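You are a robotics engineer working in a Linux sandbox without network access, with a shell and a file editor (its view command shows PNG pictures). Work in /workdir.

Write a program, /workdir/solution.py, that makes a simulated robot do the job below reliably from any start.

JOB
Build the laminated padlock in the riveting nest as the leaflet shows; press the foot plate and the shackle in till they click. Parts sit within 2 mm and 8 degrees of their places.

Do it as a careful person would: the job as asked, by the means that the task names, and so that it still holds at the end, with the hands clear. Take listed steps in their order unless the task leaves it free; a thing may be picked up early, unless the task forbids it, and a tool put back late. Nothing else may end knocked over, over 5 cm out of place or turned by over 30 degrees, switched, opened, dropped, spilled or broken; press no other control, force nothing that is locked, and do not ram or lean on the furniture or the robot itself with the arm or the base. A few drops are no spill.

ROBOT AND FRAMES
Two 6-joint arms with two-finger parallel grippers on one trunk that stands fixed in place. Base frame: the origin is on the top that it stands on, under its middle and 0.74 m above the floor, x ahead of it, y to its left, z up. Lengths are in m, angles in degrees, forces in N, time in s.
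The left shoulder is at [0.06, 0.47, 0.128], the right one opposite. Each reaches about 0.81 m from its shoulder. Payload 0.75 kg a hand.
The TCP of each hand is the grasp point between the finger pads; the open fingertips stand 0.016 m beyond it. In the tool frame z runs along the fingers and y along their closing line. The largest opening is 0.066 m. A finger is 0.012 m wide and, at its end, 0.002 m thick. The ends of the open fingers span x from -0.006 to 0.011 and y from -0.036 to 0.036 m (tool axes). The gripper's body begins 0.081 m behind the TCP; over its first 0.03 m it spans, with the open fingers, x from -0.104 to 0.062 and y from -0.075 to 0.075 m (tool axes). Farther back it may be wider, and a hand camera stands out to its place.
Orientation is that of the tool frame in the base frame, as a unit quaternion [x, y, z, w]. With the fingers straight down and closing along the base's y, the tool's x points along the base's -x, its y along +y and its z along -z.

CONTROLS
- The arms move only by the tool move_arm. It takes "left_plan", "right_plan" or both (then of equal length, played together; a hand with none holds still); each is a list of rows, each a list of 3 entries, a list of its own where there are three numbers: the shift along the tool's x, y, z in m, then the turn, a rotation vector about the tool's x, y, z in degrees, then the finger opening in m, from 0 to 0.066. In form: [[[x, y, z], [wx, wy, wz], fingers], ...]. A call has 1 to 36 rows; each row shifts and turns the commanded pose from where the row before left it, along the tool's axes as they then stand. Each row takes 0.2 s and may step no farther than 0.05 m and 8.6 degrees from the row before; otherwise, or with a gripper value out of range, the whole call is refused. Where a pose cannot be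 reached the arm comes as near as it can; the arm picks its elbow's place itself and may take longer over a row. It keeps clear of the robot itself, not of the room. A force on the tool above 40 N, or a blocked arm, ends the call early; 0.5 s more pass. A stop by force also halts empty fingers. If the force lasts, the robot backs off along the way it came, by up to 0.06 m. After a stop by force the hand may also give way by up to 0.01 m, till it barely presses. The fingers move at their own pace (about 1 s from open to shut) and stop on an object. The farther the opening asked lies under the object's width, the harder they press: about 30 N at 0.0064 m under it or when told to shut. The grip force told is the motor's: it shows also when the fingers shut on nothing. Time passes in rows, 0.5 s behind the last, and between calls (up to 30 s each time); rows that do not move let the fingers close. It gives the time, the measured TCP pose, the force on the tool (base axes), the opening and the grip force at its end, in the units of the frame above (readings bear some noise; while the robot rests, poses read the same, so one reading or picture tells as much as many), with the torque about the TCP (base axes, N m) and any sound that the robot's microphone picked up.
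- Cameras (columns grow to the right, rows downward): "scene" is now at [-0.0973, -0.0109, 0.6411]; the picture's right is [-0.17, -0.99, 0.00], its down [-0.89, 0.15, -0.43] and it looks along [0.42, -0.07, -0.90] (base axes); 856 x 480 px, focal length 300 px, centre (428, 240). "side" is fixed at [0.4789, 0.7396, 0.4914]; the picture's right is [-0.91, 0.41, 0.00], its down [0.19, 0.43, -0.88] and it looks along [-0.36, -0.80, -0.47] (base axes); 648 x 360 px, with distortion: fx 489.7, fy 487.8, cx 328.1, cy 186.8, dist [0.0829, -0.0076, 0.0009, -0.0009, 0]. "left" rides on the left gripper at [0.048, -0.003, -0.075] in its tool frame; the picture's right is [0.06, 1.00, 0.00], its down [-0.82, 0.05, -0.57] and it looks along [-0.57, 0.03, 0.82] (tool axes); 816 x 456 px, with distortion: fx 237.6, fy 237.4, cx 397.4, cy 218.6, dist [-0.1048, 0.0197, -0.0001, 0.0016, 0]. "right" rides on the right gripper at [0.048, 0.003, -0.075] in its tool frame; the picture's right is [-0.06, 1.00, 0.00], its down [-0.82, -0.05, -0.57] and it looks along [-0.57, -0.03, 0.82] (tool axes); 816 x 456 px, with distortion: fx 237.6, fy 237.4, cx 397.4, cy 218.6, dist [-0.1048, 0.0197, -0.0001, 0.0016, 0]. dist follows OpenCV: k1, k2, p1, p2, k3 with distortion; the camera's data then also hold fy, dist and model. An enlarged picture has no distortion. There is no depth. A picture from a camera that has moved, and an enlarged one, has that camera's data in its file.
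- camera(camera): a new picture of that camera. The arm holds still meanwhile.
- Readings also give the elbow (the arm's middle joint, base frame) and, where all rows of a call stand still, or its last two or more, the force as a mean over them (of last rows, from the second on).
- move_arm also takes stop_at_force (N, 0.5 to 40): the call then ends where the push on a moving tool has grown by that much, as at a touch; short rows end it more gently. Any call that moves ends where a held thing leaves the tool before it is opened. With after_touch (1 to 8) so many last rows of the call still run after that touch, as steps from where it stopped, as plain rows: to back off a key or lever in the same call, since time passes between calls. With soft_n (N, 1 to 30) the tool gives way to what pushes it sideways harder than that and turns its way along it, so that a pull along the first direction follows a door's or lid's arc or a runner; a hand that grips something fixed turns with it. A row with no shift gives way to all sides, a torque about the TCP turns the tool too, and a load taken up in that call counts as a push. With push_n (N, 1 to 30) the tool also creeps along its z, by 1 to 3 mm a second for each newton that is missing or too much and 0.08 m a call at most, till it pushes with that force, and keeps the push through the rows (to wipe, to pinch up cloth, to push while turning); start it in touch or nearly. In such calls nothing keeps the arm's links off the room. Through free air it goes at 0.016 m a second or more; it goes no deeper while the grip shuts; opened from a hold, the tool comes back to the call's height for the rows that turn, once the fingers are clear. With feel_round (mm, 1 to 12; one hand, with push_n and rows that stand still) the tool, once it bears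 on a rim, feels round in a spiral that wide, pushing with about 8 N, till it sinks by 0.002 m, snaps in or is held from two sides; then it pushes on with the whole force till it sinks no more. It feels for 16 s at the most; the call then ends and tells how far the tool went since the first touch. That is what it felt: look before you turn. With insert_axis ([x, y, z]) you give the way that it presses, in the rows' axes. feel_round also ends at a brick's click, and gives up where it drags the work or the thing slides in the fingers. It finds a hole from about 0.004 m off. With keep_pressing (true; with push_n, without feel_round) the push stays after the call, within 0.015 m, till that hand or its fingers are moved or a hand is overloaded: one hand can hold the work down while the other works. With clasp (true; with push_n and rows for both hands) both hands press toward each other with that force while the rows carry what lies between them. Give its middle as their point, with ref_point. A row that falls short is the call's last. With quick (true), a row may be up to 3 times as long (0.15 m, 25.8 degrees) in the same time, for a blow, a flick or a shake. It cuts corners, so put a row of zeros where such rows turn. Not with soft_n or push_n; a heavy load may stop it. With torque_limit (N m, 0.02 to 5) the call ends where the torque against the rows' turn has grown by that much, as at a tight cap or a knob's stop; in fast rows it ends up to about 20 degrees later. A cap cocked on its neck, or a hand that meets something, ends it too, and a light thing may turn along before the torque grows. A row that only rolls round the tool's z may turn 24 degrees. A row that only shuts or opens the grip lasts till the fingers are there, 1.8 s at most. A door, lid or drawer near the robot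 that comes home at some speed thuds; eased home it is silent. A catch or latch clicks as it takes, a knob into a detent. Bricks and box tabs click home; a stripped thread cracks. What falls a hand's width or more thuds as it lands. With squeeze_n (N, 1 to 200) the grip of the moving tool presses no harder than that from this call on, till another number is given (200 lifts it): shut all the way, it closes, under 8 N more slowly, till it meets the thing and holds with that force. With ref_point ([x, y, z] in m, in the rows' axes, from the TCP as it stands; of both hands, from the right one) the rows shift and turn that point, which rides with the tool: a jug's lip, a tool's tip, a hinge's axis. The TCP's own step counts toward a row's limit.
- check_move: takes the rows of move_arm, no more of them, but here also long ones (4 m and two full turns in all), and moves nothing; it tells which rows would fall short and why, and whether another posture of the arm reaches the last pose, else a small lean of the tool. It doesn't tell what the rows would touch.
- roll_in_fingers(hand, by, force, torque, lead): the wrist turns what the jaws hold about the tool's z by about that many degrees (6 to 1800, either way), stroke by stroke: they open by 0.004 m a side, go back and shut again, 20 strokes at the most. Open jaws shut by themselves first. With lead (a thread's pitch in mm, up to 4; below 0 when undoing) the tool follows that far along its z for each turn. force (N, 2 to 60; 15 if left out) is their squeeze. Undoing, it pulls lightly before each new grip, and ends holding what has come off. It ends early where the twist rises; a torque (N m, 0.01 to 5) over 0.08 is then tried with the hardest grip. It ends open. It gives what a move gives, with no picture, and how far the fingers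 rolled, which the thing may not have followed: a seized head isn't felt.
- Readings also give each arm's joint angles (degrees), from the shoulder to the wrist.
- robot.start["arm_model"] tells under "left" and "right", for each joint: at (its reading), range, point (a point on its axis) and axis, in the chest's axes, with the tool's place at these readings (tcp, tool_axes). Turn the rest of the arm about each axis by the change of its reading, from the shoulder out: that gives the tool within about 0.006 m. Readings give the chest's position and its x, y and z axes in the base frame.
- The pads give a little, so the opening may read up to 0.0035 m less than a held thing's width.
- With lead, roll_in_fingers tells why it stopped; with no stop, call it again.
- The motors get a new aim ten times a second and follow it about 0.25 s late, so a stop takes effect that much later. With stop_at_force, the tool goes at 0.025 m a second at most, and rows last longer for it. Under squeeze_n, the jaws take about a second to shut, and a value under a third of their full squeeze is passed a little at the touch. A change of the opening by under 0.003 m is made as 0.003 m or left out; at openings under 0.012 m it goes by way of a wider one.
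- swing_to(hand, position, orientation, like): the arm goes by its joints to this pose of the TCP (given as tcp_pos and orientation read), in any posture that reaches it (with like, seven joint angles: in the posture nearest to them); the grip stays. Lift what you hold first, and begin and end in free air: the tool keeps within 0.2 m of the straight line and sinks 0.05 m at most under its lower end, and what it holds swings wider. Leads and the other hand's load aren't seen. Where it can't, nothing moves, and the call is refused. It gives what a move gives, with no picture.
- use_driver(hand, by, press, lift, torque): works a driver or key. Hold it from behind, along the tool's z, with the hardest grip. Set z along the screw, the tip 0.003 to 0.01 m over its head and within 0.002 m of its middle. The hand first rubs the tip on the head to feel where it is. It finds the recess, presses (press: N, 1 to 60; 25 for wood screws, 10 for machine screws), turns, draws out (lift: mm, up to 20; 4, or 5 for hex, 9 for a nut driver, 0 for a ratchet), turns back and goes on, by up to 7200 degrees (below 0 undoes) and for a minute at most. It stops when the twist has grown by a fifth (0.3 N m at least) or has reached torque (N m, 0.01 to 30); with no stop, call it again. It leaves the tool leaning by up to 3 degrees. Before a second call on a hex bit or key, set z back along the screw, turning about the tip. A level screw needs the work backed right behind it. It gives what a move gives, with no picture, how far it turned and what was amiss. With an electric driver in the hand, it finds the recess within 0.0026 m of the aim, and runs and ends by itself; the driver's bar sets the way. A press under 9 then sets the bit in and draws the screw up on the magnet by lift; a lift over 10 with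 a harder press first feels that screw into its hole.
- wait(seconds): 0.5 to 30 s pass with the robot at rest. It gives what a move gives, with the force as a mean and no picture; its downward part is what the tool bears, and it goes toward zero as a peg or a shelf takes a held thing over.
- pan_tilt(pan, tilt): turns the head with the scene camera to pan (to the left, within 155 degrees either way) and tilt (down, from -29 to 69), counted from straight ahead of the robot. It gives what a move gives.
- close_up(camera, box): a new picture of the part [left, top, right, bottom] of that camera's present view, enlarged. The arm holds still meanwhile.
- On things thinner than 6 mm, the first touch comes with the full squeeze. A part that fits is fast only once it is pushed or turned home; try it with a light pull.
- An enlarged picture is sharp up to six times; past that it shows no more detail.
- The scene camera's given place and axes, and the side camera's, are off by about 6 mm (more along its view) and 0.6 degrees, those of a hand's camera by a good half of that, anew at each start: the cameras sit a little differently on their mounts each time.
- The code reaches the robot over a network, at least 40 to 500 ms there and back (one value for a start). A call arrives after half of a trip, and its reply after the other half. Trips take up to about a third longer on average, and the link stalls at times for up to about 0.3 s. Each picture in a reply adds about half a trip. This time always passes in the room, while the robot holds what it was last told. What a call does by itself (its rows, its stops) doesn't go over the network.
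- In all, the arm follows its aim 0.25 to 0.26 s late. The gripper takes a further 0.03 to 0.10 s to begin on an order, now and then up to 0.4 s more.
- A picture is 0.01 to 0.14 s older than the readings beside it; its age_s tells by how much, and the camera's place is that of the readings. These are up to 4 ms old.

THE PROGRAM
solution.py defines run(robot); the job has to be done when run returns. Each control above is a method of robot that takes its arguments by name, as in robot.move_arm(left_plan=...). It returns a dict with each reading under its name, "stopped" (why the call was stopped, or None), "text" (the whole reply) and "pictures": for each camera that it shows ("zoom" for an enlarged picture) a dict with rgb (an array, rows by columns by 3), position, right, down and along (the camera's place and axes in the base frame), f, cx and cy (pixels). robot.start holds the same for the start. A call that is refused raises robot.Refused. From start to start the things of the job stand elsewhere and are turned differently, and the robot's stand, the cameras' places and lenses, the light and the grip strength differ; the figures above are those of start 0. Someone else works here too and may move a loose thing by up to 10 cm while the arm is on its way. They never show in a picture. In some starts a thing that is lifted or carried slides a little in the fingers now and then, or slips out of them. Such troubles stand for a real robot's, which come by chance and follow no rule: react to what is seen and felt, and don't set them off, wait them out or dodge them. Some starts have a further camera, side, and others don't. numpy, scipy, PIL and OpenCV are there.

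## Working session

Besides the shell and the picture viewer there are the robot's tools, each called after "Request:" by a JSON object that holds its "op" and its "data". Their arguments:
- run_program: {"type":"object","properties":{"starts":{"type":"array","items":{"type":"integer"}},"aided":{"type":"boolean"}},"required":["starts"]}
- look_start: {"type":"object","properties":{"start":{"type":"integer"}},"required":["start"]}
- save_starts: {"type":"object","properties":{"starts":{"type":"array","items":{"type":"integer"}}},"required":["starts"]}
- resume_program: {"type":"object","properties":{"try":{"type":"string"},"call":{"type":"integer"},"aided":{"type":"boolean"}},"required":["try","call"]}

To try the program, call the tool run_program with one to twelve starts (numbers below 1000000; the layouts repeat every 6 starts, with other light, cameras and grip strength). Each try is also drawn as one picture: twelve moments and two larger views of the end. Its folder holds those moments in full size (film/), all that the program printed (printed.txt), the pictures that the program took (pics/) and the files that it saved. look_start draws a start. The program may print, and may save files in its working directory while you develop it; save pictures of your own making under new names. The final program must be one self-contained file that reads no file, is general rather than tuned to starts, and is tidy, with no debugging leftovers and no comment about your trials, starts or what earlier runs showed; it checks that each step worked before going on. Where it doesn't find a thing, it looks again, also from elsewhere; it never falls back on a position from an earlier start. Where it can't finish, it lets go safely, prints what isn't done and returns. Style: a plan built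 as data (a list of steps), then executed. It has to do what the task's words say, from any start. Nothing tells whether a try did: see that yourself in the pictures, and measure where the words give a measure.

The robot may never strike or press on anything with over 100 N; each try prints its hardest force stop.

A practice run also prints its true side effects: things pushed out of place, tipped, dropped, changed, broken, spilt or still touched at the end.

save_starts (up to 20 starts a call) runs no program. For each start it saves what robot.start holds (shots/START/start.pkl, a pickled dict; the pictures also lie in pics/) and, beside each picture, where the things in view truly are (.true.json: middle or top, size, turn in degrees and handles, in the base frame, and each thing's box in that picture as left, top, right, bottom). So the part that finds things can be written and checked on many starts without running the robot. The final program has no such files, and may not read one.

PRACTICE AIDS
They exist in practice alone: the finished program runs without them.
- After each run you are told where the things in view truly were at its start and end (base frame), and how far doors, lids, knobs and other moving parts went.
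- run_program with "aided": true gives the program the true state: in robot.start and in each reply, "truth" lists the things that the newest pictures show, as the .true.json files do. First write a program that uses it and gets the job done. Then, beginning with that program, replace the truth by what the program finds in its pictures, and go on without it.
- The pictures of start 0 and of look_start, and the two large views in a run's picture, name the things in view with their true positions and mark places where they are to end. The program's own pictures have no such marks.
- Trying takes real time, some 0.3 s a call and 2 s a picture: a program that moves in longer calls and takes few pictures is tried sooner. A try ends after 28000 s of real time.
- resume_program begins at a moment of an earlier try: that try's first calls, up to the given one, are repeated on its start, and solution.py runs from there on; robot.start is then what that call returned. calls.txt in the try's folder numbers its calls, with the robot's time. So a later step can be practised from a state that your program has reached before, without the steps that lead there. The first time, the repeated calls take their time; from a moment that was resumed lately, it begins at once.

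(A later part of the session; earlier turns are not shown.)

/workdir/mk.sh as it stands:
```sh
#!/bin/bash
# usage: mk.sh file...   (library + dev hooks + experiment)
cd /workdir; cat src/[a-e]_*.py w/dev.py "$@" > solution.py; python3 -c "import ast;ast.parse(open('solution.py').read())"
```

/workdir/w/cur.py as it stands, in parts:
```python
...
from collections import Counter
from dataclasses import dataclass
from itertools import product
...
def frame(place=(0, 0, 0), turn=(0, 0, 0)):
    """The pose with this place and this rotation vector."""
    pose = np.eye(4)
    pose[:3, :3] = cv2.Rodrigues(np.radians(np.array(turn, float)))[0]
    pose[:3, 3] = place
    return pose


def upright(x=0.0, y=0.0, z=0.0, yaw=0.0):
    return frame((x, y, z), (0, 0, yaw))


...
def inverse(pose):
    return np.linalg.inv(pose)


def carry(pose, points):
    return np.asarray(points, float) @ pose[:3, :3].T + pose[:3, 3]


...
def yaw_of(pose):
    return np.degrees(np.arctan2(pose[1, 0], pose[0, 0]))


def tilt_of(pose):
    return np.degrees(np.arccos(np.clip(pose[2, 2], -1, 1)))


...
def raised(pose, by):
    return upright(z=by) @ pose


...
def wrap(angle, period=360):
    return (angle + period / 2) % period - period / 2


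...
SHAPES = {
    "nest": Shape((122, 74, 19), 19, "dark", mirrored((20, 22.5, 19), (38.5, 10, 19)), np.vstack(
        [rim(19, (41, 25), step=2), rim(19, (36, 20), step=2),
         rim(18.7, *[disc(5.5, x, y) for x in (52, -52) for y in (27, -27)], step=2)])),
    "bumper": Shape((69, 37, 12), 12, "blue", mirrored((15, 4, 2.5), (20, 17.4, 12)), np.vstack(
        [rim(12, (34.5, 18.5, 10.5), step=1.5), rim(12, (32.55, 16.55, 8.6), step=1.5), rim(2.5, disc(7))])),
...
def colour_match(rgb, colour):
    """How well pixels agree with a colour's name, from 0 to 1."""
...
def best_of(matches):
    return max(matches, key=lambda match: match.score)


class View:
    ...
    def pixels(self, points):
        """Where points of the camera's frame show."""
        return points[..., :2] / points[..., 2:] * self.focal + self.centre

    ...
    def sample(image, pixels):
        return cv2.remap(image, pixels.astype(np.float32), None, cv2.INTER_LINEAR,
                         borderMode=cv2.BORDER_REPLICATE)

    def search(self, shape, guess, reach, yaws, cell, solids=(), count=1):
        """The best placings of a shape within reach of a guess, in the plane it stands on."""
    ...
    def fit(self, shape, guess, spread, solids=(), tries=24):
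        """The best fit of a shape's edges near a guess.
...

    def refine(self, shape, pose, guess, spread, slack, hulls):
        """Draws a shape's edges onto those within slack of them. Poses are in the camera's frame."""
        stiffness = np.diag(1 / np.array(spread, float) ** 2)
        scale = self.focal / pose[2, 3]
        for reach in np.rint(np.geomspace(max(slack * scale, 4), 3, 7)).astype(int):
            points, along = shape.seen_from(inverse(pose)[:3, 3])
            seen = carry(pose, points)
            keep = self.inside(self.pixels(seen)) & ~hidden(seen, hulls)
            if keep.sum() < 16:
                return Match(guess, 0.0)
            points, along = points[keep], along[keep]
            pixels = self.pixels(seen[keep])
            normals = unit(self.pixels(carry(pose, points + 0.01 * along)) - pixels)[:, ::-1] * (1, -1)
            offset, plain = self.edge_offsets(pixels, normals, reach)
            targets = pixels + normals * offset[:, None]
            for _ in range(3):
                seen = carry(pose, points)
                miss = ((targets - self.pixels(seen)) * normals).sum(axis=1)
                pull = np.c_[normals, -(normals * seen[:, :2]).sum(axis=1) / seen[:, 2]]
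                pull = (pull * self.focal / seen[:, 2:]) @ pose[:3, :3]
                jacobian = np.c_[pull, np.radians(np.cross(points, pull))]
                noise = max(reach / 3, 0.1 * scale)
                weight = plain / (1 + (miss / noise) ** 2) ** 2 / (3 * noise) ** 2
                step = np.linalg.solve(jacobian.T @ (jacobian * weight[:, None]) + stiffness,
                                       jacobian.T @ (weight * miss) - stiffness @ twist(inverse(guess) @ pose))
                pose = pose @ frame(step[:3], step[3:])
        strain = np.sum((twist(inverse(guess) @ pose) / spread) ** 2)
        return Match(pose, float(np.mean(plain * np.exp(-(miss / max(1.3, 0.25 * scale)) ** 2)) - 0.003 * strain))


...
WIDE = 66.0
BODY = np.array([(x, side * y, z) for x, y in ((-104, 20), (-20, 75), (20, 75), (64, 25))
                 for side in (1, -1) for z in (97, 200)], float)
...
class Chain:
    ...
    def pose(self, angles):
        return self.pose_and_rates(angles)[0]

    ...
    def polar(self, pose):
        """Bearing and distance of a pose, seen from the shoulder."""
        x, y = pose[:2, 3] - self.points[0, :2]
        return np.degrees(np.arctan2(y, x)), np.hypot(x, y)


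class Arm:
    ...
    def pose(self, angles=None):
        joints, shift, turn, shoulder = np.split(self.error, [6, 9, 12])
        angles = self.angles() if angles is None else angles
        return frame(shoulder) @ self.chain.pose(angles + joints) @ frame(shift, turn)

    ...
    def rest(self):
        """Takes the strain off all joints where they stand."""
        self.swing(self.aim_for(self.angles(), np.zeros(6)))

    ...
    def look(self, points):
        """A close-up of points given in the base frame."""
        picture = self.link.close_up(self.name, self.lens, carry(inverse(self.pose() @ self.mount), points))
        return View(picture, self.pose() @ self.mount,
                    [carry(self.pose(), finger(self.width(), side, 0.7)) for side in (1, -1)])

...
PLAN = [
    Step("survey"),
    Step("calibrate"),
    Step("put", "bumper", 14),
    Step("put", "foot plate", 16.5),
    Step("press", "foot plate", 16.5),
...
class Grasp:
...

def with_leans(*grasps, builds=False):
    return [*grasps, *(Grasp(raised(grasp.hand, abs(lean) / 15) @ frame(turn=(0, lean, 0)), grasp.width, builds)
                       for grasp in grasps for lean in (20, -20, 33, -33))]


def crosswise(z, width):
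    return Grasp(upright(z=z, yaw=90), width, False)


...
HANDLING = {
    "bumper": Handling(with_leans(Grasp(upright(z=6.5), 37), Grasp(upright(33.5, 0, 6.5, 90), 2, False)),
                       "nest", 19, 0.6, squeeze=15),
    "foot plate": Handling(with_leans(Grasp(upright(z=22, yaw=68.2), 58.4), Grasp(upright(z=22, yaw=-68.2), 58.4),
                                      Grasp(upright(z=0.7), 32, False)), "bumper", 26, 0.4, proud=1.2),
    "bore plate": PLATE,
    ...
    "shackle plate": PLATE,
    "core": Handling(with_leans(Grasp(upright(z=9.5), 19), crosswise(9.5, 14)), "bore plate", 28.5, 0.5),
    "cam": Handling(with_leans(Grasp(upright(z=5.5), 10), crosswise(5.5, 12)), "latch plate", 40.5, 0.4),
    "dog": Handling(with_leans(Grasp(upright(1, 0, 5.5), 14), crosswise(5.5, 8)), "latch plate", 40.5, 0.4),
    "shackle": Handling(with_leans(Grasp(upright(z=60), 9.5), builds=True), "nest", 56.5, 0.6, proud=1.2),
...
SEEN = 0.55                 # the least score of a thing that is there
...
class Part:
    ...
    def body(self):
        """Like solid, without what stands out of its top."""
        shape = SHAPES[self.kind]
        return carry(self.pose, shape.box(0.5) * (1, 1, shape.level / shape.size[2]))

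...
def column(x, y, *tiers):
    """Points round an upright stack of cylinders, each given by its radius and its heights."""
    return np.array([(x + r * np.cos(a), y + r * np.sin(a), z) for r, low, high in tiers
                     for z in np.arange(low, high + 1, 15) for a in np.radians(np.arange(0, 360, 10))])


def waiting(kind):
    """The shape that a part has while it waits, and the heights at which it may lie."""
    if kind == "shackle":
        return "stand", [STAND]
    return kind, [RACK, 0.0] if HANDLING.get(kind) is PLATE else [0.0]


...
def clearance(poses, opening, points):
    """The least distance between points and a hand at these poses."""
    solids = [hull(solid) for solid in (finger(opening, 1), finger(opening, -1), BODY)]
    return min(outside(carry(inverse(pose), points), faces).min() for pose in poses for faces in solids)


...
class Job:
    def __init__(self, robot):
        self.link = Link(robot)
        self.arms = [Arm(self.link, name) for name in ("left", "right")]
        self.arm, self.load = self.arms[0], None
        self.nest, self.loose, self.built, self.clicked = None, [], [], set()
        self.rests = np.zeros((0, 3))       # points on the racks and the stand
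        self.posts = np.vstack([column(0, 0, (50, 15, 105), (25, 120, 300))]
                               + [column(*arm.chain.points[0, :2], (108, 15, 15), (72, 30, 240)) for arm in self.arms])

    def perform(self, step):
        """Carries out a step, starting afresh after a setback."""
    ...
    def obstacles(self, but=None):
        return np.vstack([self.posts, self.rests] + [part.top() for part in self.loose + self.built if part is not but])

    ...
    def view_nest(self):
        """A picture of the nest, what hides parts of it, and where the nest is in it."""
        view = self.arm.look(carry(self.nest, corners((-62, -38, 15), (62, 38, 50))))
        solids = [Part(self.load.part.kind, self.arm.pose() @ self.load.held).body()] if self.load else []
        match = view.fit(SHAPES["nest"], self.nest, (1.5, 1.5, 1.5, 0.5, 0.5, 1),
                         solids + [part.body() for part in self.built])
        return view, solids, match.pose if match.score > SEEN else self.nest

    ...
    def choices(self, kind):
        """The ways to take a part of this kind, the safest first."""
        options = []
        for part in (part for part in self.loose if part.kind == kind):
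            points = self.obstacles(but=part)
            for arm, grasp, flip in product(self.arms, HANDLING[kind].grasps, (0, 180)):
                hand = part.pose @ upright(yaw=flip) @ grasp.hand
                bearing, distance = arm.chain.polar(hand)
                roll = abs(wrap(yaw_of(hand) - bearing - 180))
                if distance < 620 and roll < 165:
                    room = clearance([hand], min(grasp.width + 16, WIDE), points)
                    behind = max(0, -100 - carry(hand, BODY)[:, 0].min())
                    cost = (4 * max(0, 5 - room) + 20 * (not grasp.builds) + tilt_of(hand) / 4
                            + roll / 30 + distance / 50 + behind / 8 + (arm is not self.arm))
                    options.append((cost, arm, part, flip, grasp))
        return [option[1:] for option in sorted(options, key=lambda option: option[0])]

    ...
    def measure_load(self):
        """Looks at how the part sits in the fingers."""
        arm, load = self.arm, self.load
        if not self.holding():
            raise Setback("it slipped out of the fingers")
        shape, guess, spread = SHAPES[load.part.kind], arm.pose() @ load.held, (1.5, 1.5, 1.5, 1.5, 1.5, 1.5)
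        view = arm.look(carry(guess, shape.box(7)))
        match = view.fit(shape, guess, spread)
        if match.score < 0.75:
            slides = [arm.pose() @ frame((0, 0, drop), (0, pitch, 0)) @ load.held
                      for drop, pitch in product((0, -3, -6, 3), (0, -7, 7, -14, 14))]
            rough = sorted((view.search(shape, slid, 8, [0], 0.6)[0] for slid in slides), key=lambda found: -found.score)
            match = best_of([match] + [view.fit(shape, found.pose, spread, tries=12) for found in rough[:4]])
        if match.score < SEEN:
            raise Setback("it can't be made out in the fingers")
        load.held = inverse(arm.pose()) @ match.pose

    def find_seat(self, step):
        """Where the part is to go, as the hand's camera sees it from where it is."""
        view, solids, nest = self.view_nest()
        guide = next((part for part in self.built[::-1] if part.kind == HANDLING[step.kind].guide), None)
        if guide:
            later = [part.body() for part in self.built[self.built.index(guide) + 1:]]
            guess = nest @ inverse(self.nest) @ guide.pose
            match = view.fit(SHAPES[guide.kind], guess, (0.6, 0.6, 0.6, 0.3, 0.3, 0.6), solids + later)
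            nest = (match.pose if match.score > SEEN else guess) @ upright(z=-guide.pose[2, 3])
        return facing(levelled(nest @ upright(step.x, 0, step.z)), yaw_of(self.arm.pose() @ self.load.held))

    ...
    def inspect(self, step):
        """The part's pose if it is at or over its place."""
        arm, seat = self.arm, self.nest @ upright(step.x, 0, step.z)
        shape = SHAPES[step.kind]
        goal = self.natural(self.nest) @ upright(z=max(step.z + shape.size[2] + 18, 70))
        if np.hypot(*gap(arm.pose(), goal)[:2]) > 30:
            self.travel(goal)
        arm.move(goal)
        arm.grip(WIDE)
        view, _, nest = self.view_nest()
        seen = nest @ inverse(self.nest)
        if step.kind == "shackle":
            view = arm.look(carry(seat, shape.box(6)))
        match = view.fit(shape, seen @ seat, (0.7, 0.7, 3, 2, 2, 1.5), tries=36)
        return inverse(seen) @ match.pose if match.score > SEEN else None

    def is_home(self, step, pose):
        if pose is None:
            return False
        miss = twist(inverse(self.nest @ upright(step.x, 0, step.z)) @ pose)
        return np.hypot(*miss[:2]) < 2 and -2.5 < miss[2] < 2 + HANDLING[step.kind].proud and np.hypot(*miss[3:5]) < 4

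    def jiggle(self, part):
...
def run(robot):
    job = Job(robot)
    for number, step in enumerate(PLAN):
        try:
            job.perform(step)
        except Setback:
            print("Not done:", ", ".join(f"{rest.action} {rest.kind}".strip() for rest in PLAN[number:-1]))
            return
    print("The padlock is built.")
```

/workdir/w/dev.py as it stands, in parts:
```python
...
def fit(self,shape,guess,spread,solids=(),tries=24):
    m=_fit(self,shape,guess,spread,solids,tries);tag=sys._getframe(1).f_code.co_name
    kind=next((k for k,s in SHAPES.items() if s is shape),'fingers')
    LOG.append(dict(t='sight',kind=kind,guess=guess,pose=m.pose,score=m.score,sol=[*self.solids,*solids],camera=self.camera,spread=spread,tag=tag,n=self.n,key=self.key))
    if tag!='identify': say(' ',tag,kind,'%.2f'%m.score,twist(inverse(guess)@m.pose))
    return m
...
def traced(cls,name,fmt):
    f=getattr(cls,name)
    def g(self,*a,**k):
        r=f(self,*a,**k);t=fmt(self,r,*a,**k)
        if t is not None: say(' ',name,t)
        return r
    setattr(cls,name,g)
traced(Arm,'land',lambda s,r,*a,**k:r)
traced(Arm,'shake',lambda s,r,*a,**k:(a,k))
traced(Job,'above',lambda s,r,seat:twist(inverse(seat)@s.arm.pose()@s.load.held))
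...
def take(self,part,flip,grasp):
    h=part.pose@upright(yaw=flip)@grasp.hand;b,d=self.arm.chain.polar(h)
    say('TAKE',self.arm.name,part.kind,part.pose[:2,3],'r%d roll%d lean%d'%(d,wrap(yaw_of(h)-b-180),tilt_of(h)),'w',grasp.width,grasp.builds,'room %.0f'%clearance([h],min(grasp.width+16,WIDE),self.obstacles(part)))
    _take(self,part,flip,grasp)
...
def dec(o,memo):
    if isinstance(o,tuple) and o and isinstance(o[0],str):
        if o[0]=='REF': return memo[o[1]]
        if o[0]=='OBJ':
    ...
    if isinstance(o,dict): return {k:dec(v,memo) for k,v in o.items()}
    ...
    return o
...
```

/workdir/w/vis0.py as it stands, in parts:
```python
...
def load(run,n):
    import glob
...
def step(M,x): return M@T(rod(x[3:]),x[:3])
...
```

View /workdir/w/m.png

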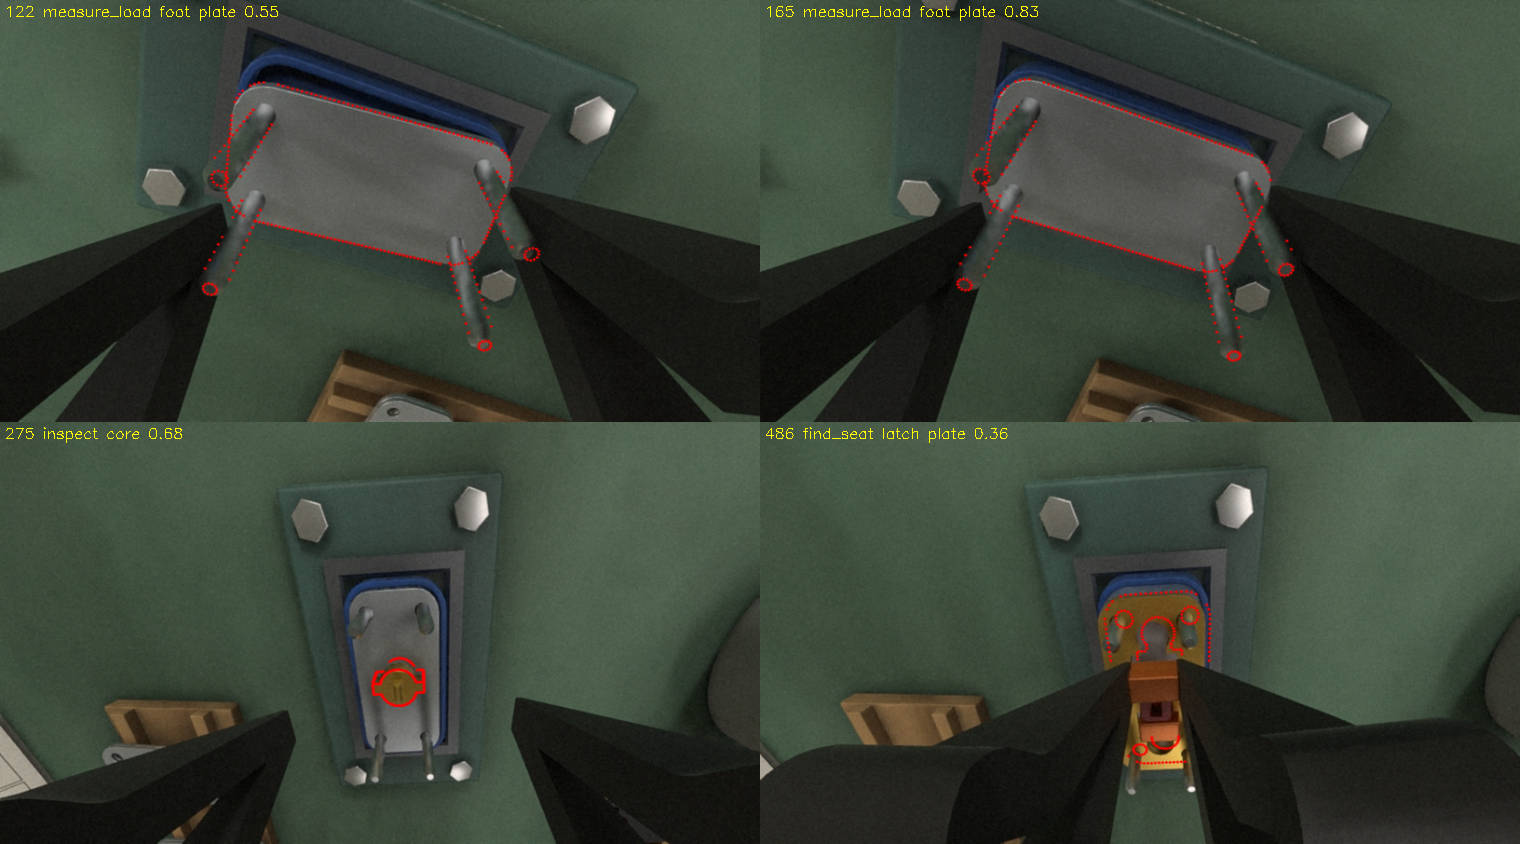

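```bash
cd /workdir && cp -r src old/src_029 && python3 - <<'E'
import re
def sub(path,old,new,count=1):
    s=open(path).read();assert s.count(old)>=1,old;open(path,'w').write(s.replace(old,new,count))
V='src/c_vision.py';J='src/e_job.py';A='src/d_arm.py'
sub(V,'''    def refine(self''','''    def locate(self, shape, guesses, spread, reach, turn, solids=()):
        """Like fit from the first guess; where that is poor, it searches round all of them."""
        match = self.fit(shape, guesses[0], spread, solids)
        if match.score > 0.75:
            return match
        yaws, cell = np.arange(-turn, turn + 1, 2), 0.8 if shape.size[0] > 30 else 0.6
        rough = sorted((self.search(shape, guess, reach, yaws, cell, solids)[0] for guess in guesses),
                       key=lambda found: -found.score)
        return best_of([match] + [self.fit(shape, found.pose, spread, solids) for found in rough[:4]])

    def tint(self, shape, pose):
        """How well a shape at this pose has its own colour."""
        spots = self.pixels(carry(inverse(self.camera) @ pose, shape.spots))
        return float(np.mean(colour_match(self.sample(self.rgb, spots[None]), shape.colour)))

    def refine(self''')
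sub(J,'''def with_leans(*grasps, builds=False):
    return [*grasps, *(Grasp(raised(grasp.hand, abs(lean) / 15) @ frame(turn=(0, lean, 0)), grasp.width, builds)
                       for grasp in grasps for lean in (20, -20, 33, -33))]
''','''def with_leans(*grasps, sideways=0, builds=False):
    """These grasps and leaning ones, for parts that lie close to something tall."""
    return [*grasps, *(Grasp(raised(grasp.hand, (abs(lean) + abs(side)) / 22) @ frame(turn=(side, lean, 0)),
                             grasp.width, builds)
                       for grasp in grasps for lean in (14, -14, 22, -22, 33, -33) for side in {0, sideways, -sideways})]
''')
sub(J,'crosswise(9.5, 14))','crosswise(9.5, 14), sideways=12)')
sub(J,'crosswise(5.5, 12))','crosswise(5.5, 12), sideways=12)')
sub(J,'crosswise(5.5, 8))','crosswise(5.5, 8), sideways=12)')
sub(J,'''def waiting(kind):''','''def arm_base(x, y):
    """Points round an arm's foot and the box behind it."""
    box = [(x - back, y + side, z) for back in range(100, 201, 10) for side in (-65, 65) for z in (15, 50, 85)]
    return np.vstack([column(x, y, (110, 15, 90), (60, 105, 240)), box])


def waiting(kind):''')
sub(J,'''        self.posts = np.vstack([column(0, 0, (50, 15, 105), (25, 120, 300))]
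                               + [column(*arm.chain.points[0, :2], (108, 15, 15), (72, 30, 240)) for arm in self.arms])
''','''        self.posts = np.vstack([column(0, 0, (50, 15, 105), (25, 120, 300)),
                                *(arm_base(*arm.chain.points[0, :2]) for arm in self.arms)])
''')
sub(J,'''        match = view.fit(SHAPES["nest"], self.nest, (1.5, 1.5, 1.5, 0.5, 0.5, 1),
                         solids + [part.body() for part in self.built])
''','''        match = view.locate(SHAPES["nest"], [self.nest], (1.5, 1.5, 1.5, 0.5, 0.5, 1), 5, 2,
                            solids + [part.body() for part in self.built])
''')
sub(J,'''                if distance < 620 and roll < 165:
                    room = clearance([hand], min(grasp.width + 16, WIDE), points)
                    behind = max(0, -100 - carry(hand, BODY)[:, 0].min())
                    cost = (4 * max(0, 5 - room) + 20 * (not grasp.builds) + tilt_of(hand) / 4
                            + roll / 30 + distance / 50 + behind / 8 + (arm is not self.arm))
''','''                body = carry(hand, BODY).min(axis=0)
                if distance < 620 and roll < 165 and body[2] > 12:
                    room = clearance([hand], min(grasp.width + 16, WIDE), points)
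                    cost = (4 * max(0, 5 - room) + 20 * (not grasp.builds) + tilt_of(hand) / 4 + 15 * abs(hand[2, 1])
                            + roll / 30 + distance / 50 + max(0, -100 - body[0]) / 8 + (arm is not self.arm))
''')
sub(J,'''        shape, guess, spread = SHAPES[load.part.kind], arm.pose() @ load.held, (1.5, 1.5, 1.5, 1.5, 1.5, 1.5)
        view = arm.look(carry(guess, shape.box(7)))
        match = view.fit(shape, guess, spread)
        if match.score < 0.75:
            slides = [arm.pose() @ frame((0, 0, drop), (0, pitch, 0)) @ load.held
                      for drop, pitch in product((0, -3, -6, 3), (0, -7, 7, -14, 14))]
            rough = sorted((view.search(shape, slid, 8, [0], 0.6)[0] for slid in slides), key=lambda found: -found.score)
            match = best_of([match] + [view.fit(shape, found.pose, spread, tries=12) for found in rough[:4]])
''','''        shape = SHAPES[load.part.kind]
        slides = [arm.pose() @ frame((0, 0, drop), (0, pitch, 0)) @ load.held
                  for drop, pitch in product((0, -3, -6, 3), (0, -7, 7, -14, 14))]
        match = arm.look(carry(slides[0], shape.box(7))).locate(shape, slides, (1.5,) * 6, 8, 6)
''')
sub(J,'''match = view.fit(SHAPES[guide.kind], guess, (0.6, 0.6, 0.6, 0.3, 0.3, 0.6), solids + later)''',
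'''match = view.locate(SHAPES[guide.kind], [guess], (0.6, 0.6, 0.6, 0.3, 0.3, 0.6), 2, 0, solids + later)''')
sub(J,'''        return inverse(seen) @ match.pose if match.score > SEEN else None
''','''        return inverse(seen) @ match.pose if match.score > SEEN and view.tint(shape, match.pose) > 0.3 else None
''')
sub(J,'''        return np.hypot(*miss[:2]) < 2 and -2.5 < miss[2] < 2 + HANDLING[step.kind].proud and np.hypot(*miss[3:5]) < 4
''','''        allowed = 4 if step.kind == "core" else 2.5 + HANDLING[step.kind].proud
        return np.hypot(*miss[:2]) < 2 and -2.5 < miss[2] < allowed and np.hypot(*miss[3:5]) < 4
''')
sub(J,'''            print("Not done:", ", ".join(f"{rest.action} {rest.kind}".strip() for rest in PLAN[number:-1]))
            return
''','''            with suppress(Setback):
                job.perform(PLAN[-1])
            print("Not done:", ", ".join(f"{rest.action} {rest.kind}".strip() for rest in PLAN[number:]))
            return
''')
sub('src/a_geom.py','from dataclasses','from contextlib import suppress\nfrom dataclasses')
D='w/dev.py'
sub(D,"tag=sys._getframe(1).f_code.co_name","f=sys._getframe(1)\n    while f.f_code.co_name in('locate','<listcomp>','<genexpr>'): f=f.f_back\n    tag=f.f_code.co_name")
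sub(D,"traced(Arm,'shake'","traced(View,'tint',lambda s,r,*a:'%.2f'%r)\ntraced(Arm,'shake'")
sub(D,"'r%d roll%d lean%d'%(d,wrap(yaw_of(h)-b-180),tilt_of(h))","'r%d roll%d lean%d side%d'%(d,wrap(yaw_of(h)-b-180),tilt_of(h),57*h[2,1])")
E
cat src/[a-e]_*.py > w/cur.py; cat > w/t33.py <<'E'
import sys,pickle
src=open('/workdir/w/cur.py').read()+open('/workdir/w/dev.py').read()
exec(src)
import time
for run_,i,kind in (('029_start16',13,'dog'),('029_start15',13,'dog'),('029_start15',15,'latch plate'),('029_start15',2,'bumper'),('029_start15',3,'foot plate')):
    job=dec(pickle.loads(pickle.load(open('/workdir/runs/%s/log.pkl'%run_,'rb'))['states'][i][1]),{})
    job.posts=np.vstack([column(0, 0, (50, 15, 105), (25, 120, 300)),*(arm_base(*arm.chain.points[0, :2]) for arm in job.arms)])
    t=time.time();ch=job.choices(kind);print(run_,kind,len(ch),time.time()-t)
    for arm,part,flip,g in ch[:5]:
        h=part.pose@upright(yaw=flip)@g.hand;b,d=arm.chain.polar(h)
        print('  ',arm.name,part.pose[:2,3],'r%d roll%d lean%d side%d'%(d,wrap(yaw_of(h)-b-180),-57*h[2,0],57*h[2,1]),'w',g.width,g.builds,'room %.0f'%clearance([h],min(g.width+16,WIDE),job.obstacles(part)))
E
python3 w/t33.py
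```

```text
029_start16 dog 76 0.11577677726745605
   left [ -8.6 372.5] r118 roll51 lean0 side0 w 14 True room -8
   left [ -8.6 372.5] r118 roll53 lean-21 side-11 w 14 False room -1
   left [ -8.6 372.5] r119 roll-125 lean30 side11 w 14 False room -1
   left [ -8.6 372.5] r119 roll-41 lean-21 side11 w 8 False room -1
   left [ -8.6 372.5] r119 roll-40 lean-13 side11 w 8 False room -2
029_start15 dog 57 0.0877535343170166
   right [ 148.1 -386.2] r121 roll-4 lean-13 side0 w 8 False room 2
   right [ 148.1 -386.2] r121 roll-2 lean-13 side-11 w 8 False room 3
   right [ 148.1 -386.2] r121 roll-5 lean-13 side11 w 8 False room 2
   right [ 148.1 -386.2] r121 roll-4 lean0 side0 w 8 False room -3
   right [ 148.1 -386.2] r121 roll84 lean13 side-11 w 14 False room -3
029_start15 latch plate 21 0.034096717834472656
   left [ 65.1 336.9] r133 roll-1 lean0 side0 w 64 False room 7
   left [ 65.1 336.9] r133 roll-1 lean-13 side0 w 64 False room 6
   left [ 65.1 336.9] r133 roll-1 lean-21 side0 w 64 False room 5
   left [ 65.1 336.9] r133 roll-1 lean-31 side0 w 64 False room 5
   left [ 65.1 336.9] r133 roll88 lean0 side0 w 32 True room -2
029_start15 bumper 42 0.06902098655700684
   left [ 75.4 -97.7] r567 roll-13 lean0 side0 w 37 True room 8
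   right [ 75.4 -97.7] r339 roll79 lean0 side0 w 2 False room 23
   right [ 75.4 -97.7] r372 roll-9 lean13 side0 w 37 False room 13
   right [ 75.4 -97.7] r372 roll-9 lean0 side0 w 37 True room -1
   right [ 75.4 -97.7] r339 roll79 lean13 side0 w 2 False room 33
029_start15 foot plate 42 0.06814169883728027
   right [  90.6 -311.3] r161 roll-28 lean0 side0 w 58.4 True room 13
   right [  90.6 -311.3] r161 roll151 lean0 side0 w 58.4 True room 8
   right [  90.6 -311.3] r161 roll39 lean0 side0 w 32 False room 8
   right [  90.6 -311.3] r161 roll-28 lean-13 side0 w 58.4 False room 29
   right [  90.6 -311.3] r161 roll39 lean-13 side0 w 32 False room 16
```

```bash
cd /workdir && python3 - <<'E'
def sub(path,old,new,count=1):
    s=open(path).read();assert s.count(old)>=1,old;open(path,'w').write(s.replace(old,new,count))
sub('src/e_job.py','''                    cost = (4 * max(0, 5 - room) + 20 * (not grasp.builds) + tilt_of(hand) / 4 + 15 * abs(hand[2, 1])
                            + roll / 30 + distance / 50 + max(0, -100 - body[0]) / 8 + (arm is not self.arm))
''','''                    cost = (4 * max(0, 5 - room, 5 - 2 * room) + max(0, -100 - body[0]) / 8
                            + 20 * (not grasp.builds) + tilt_of(hand) / 4 + 15 * abs(hand[2, 1])
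                            + roll / 30 + distance / 50 + (arm is not self.arm))
''')
E
./mk.sh; cat src/[a-e]_*.py > w/cur.py
```

```text
(no output)
```

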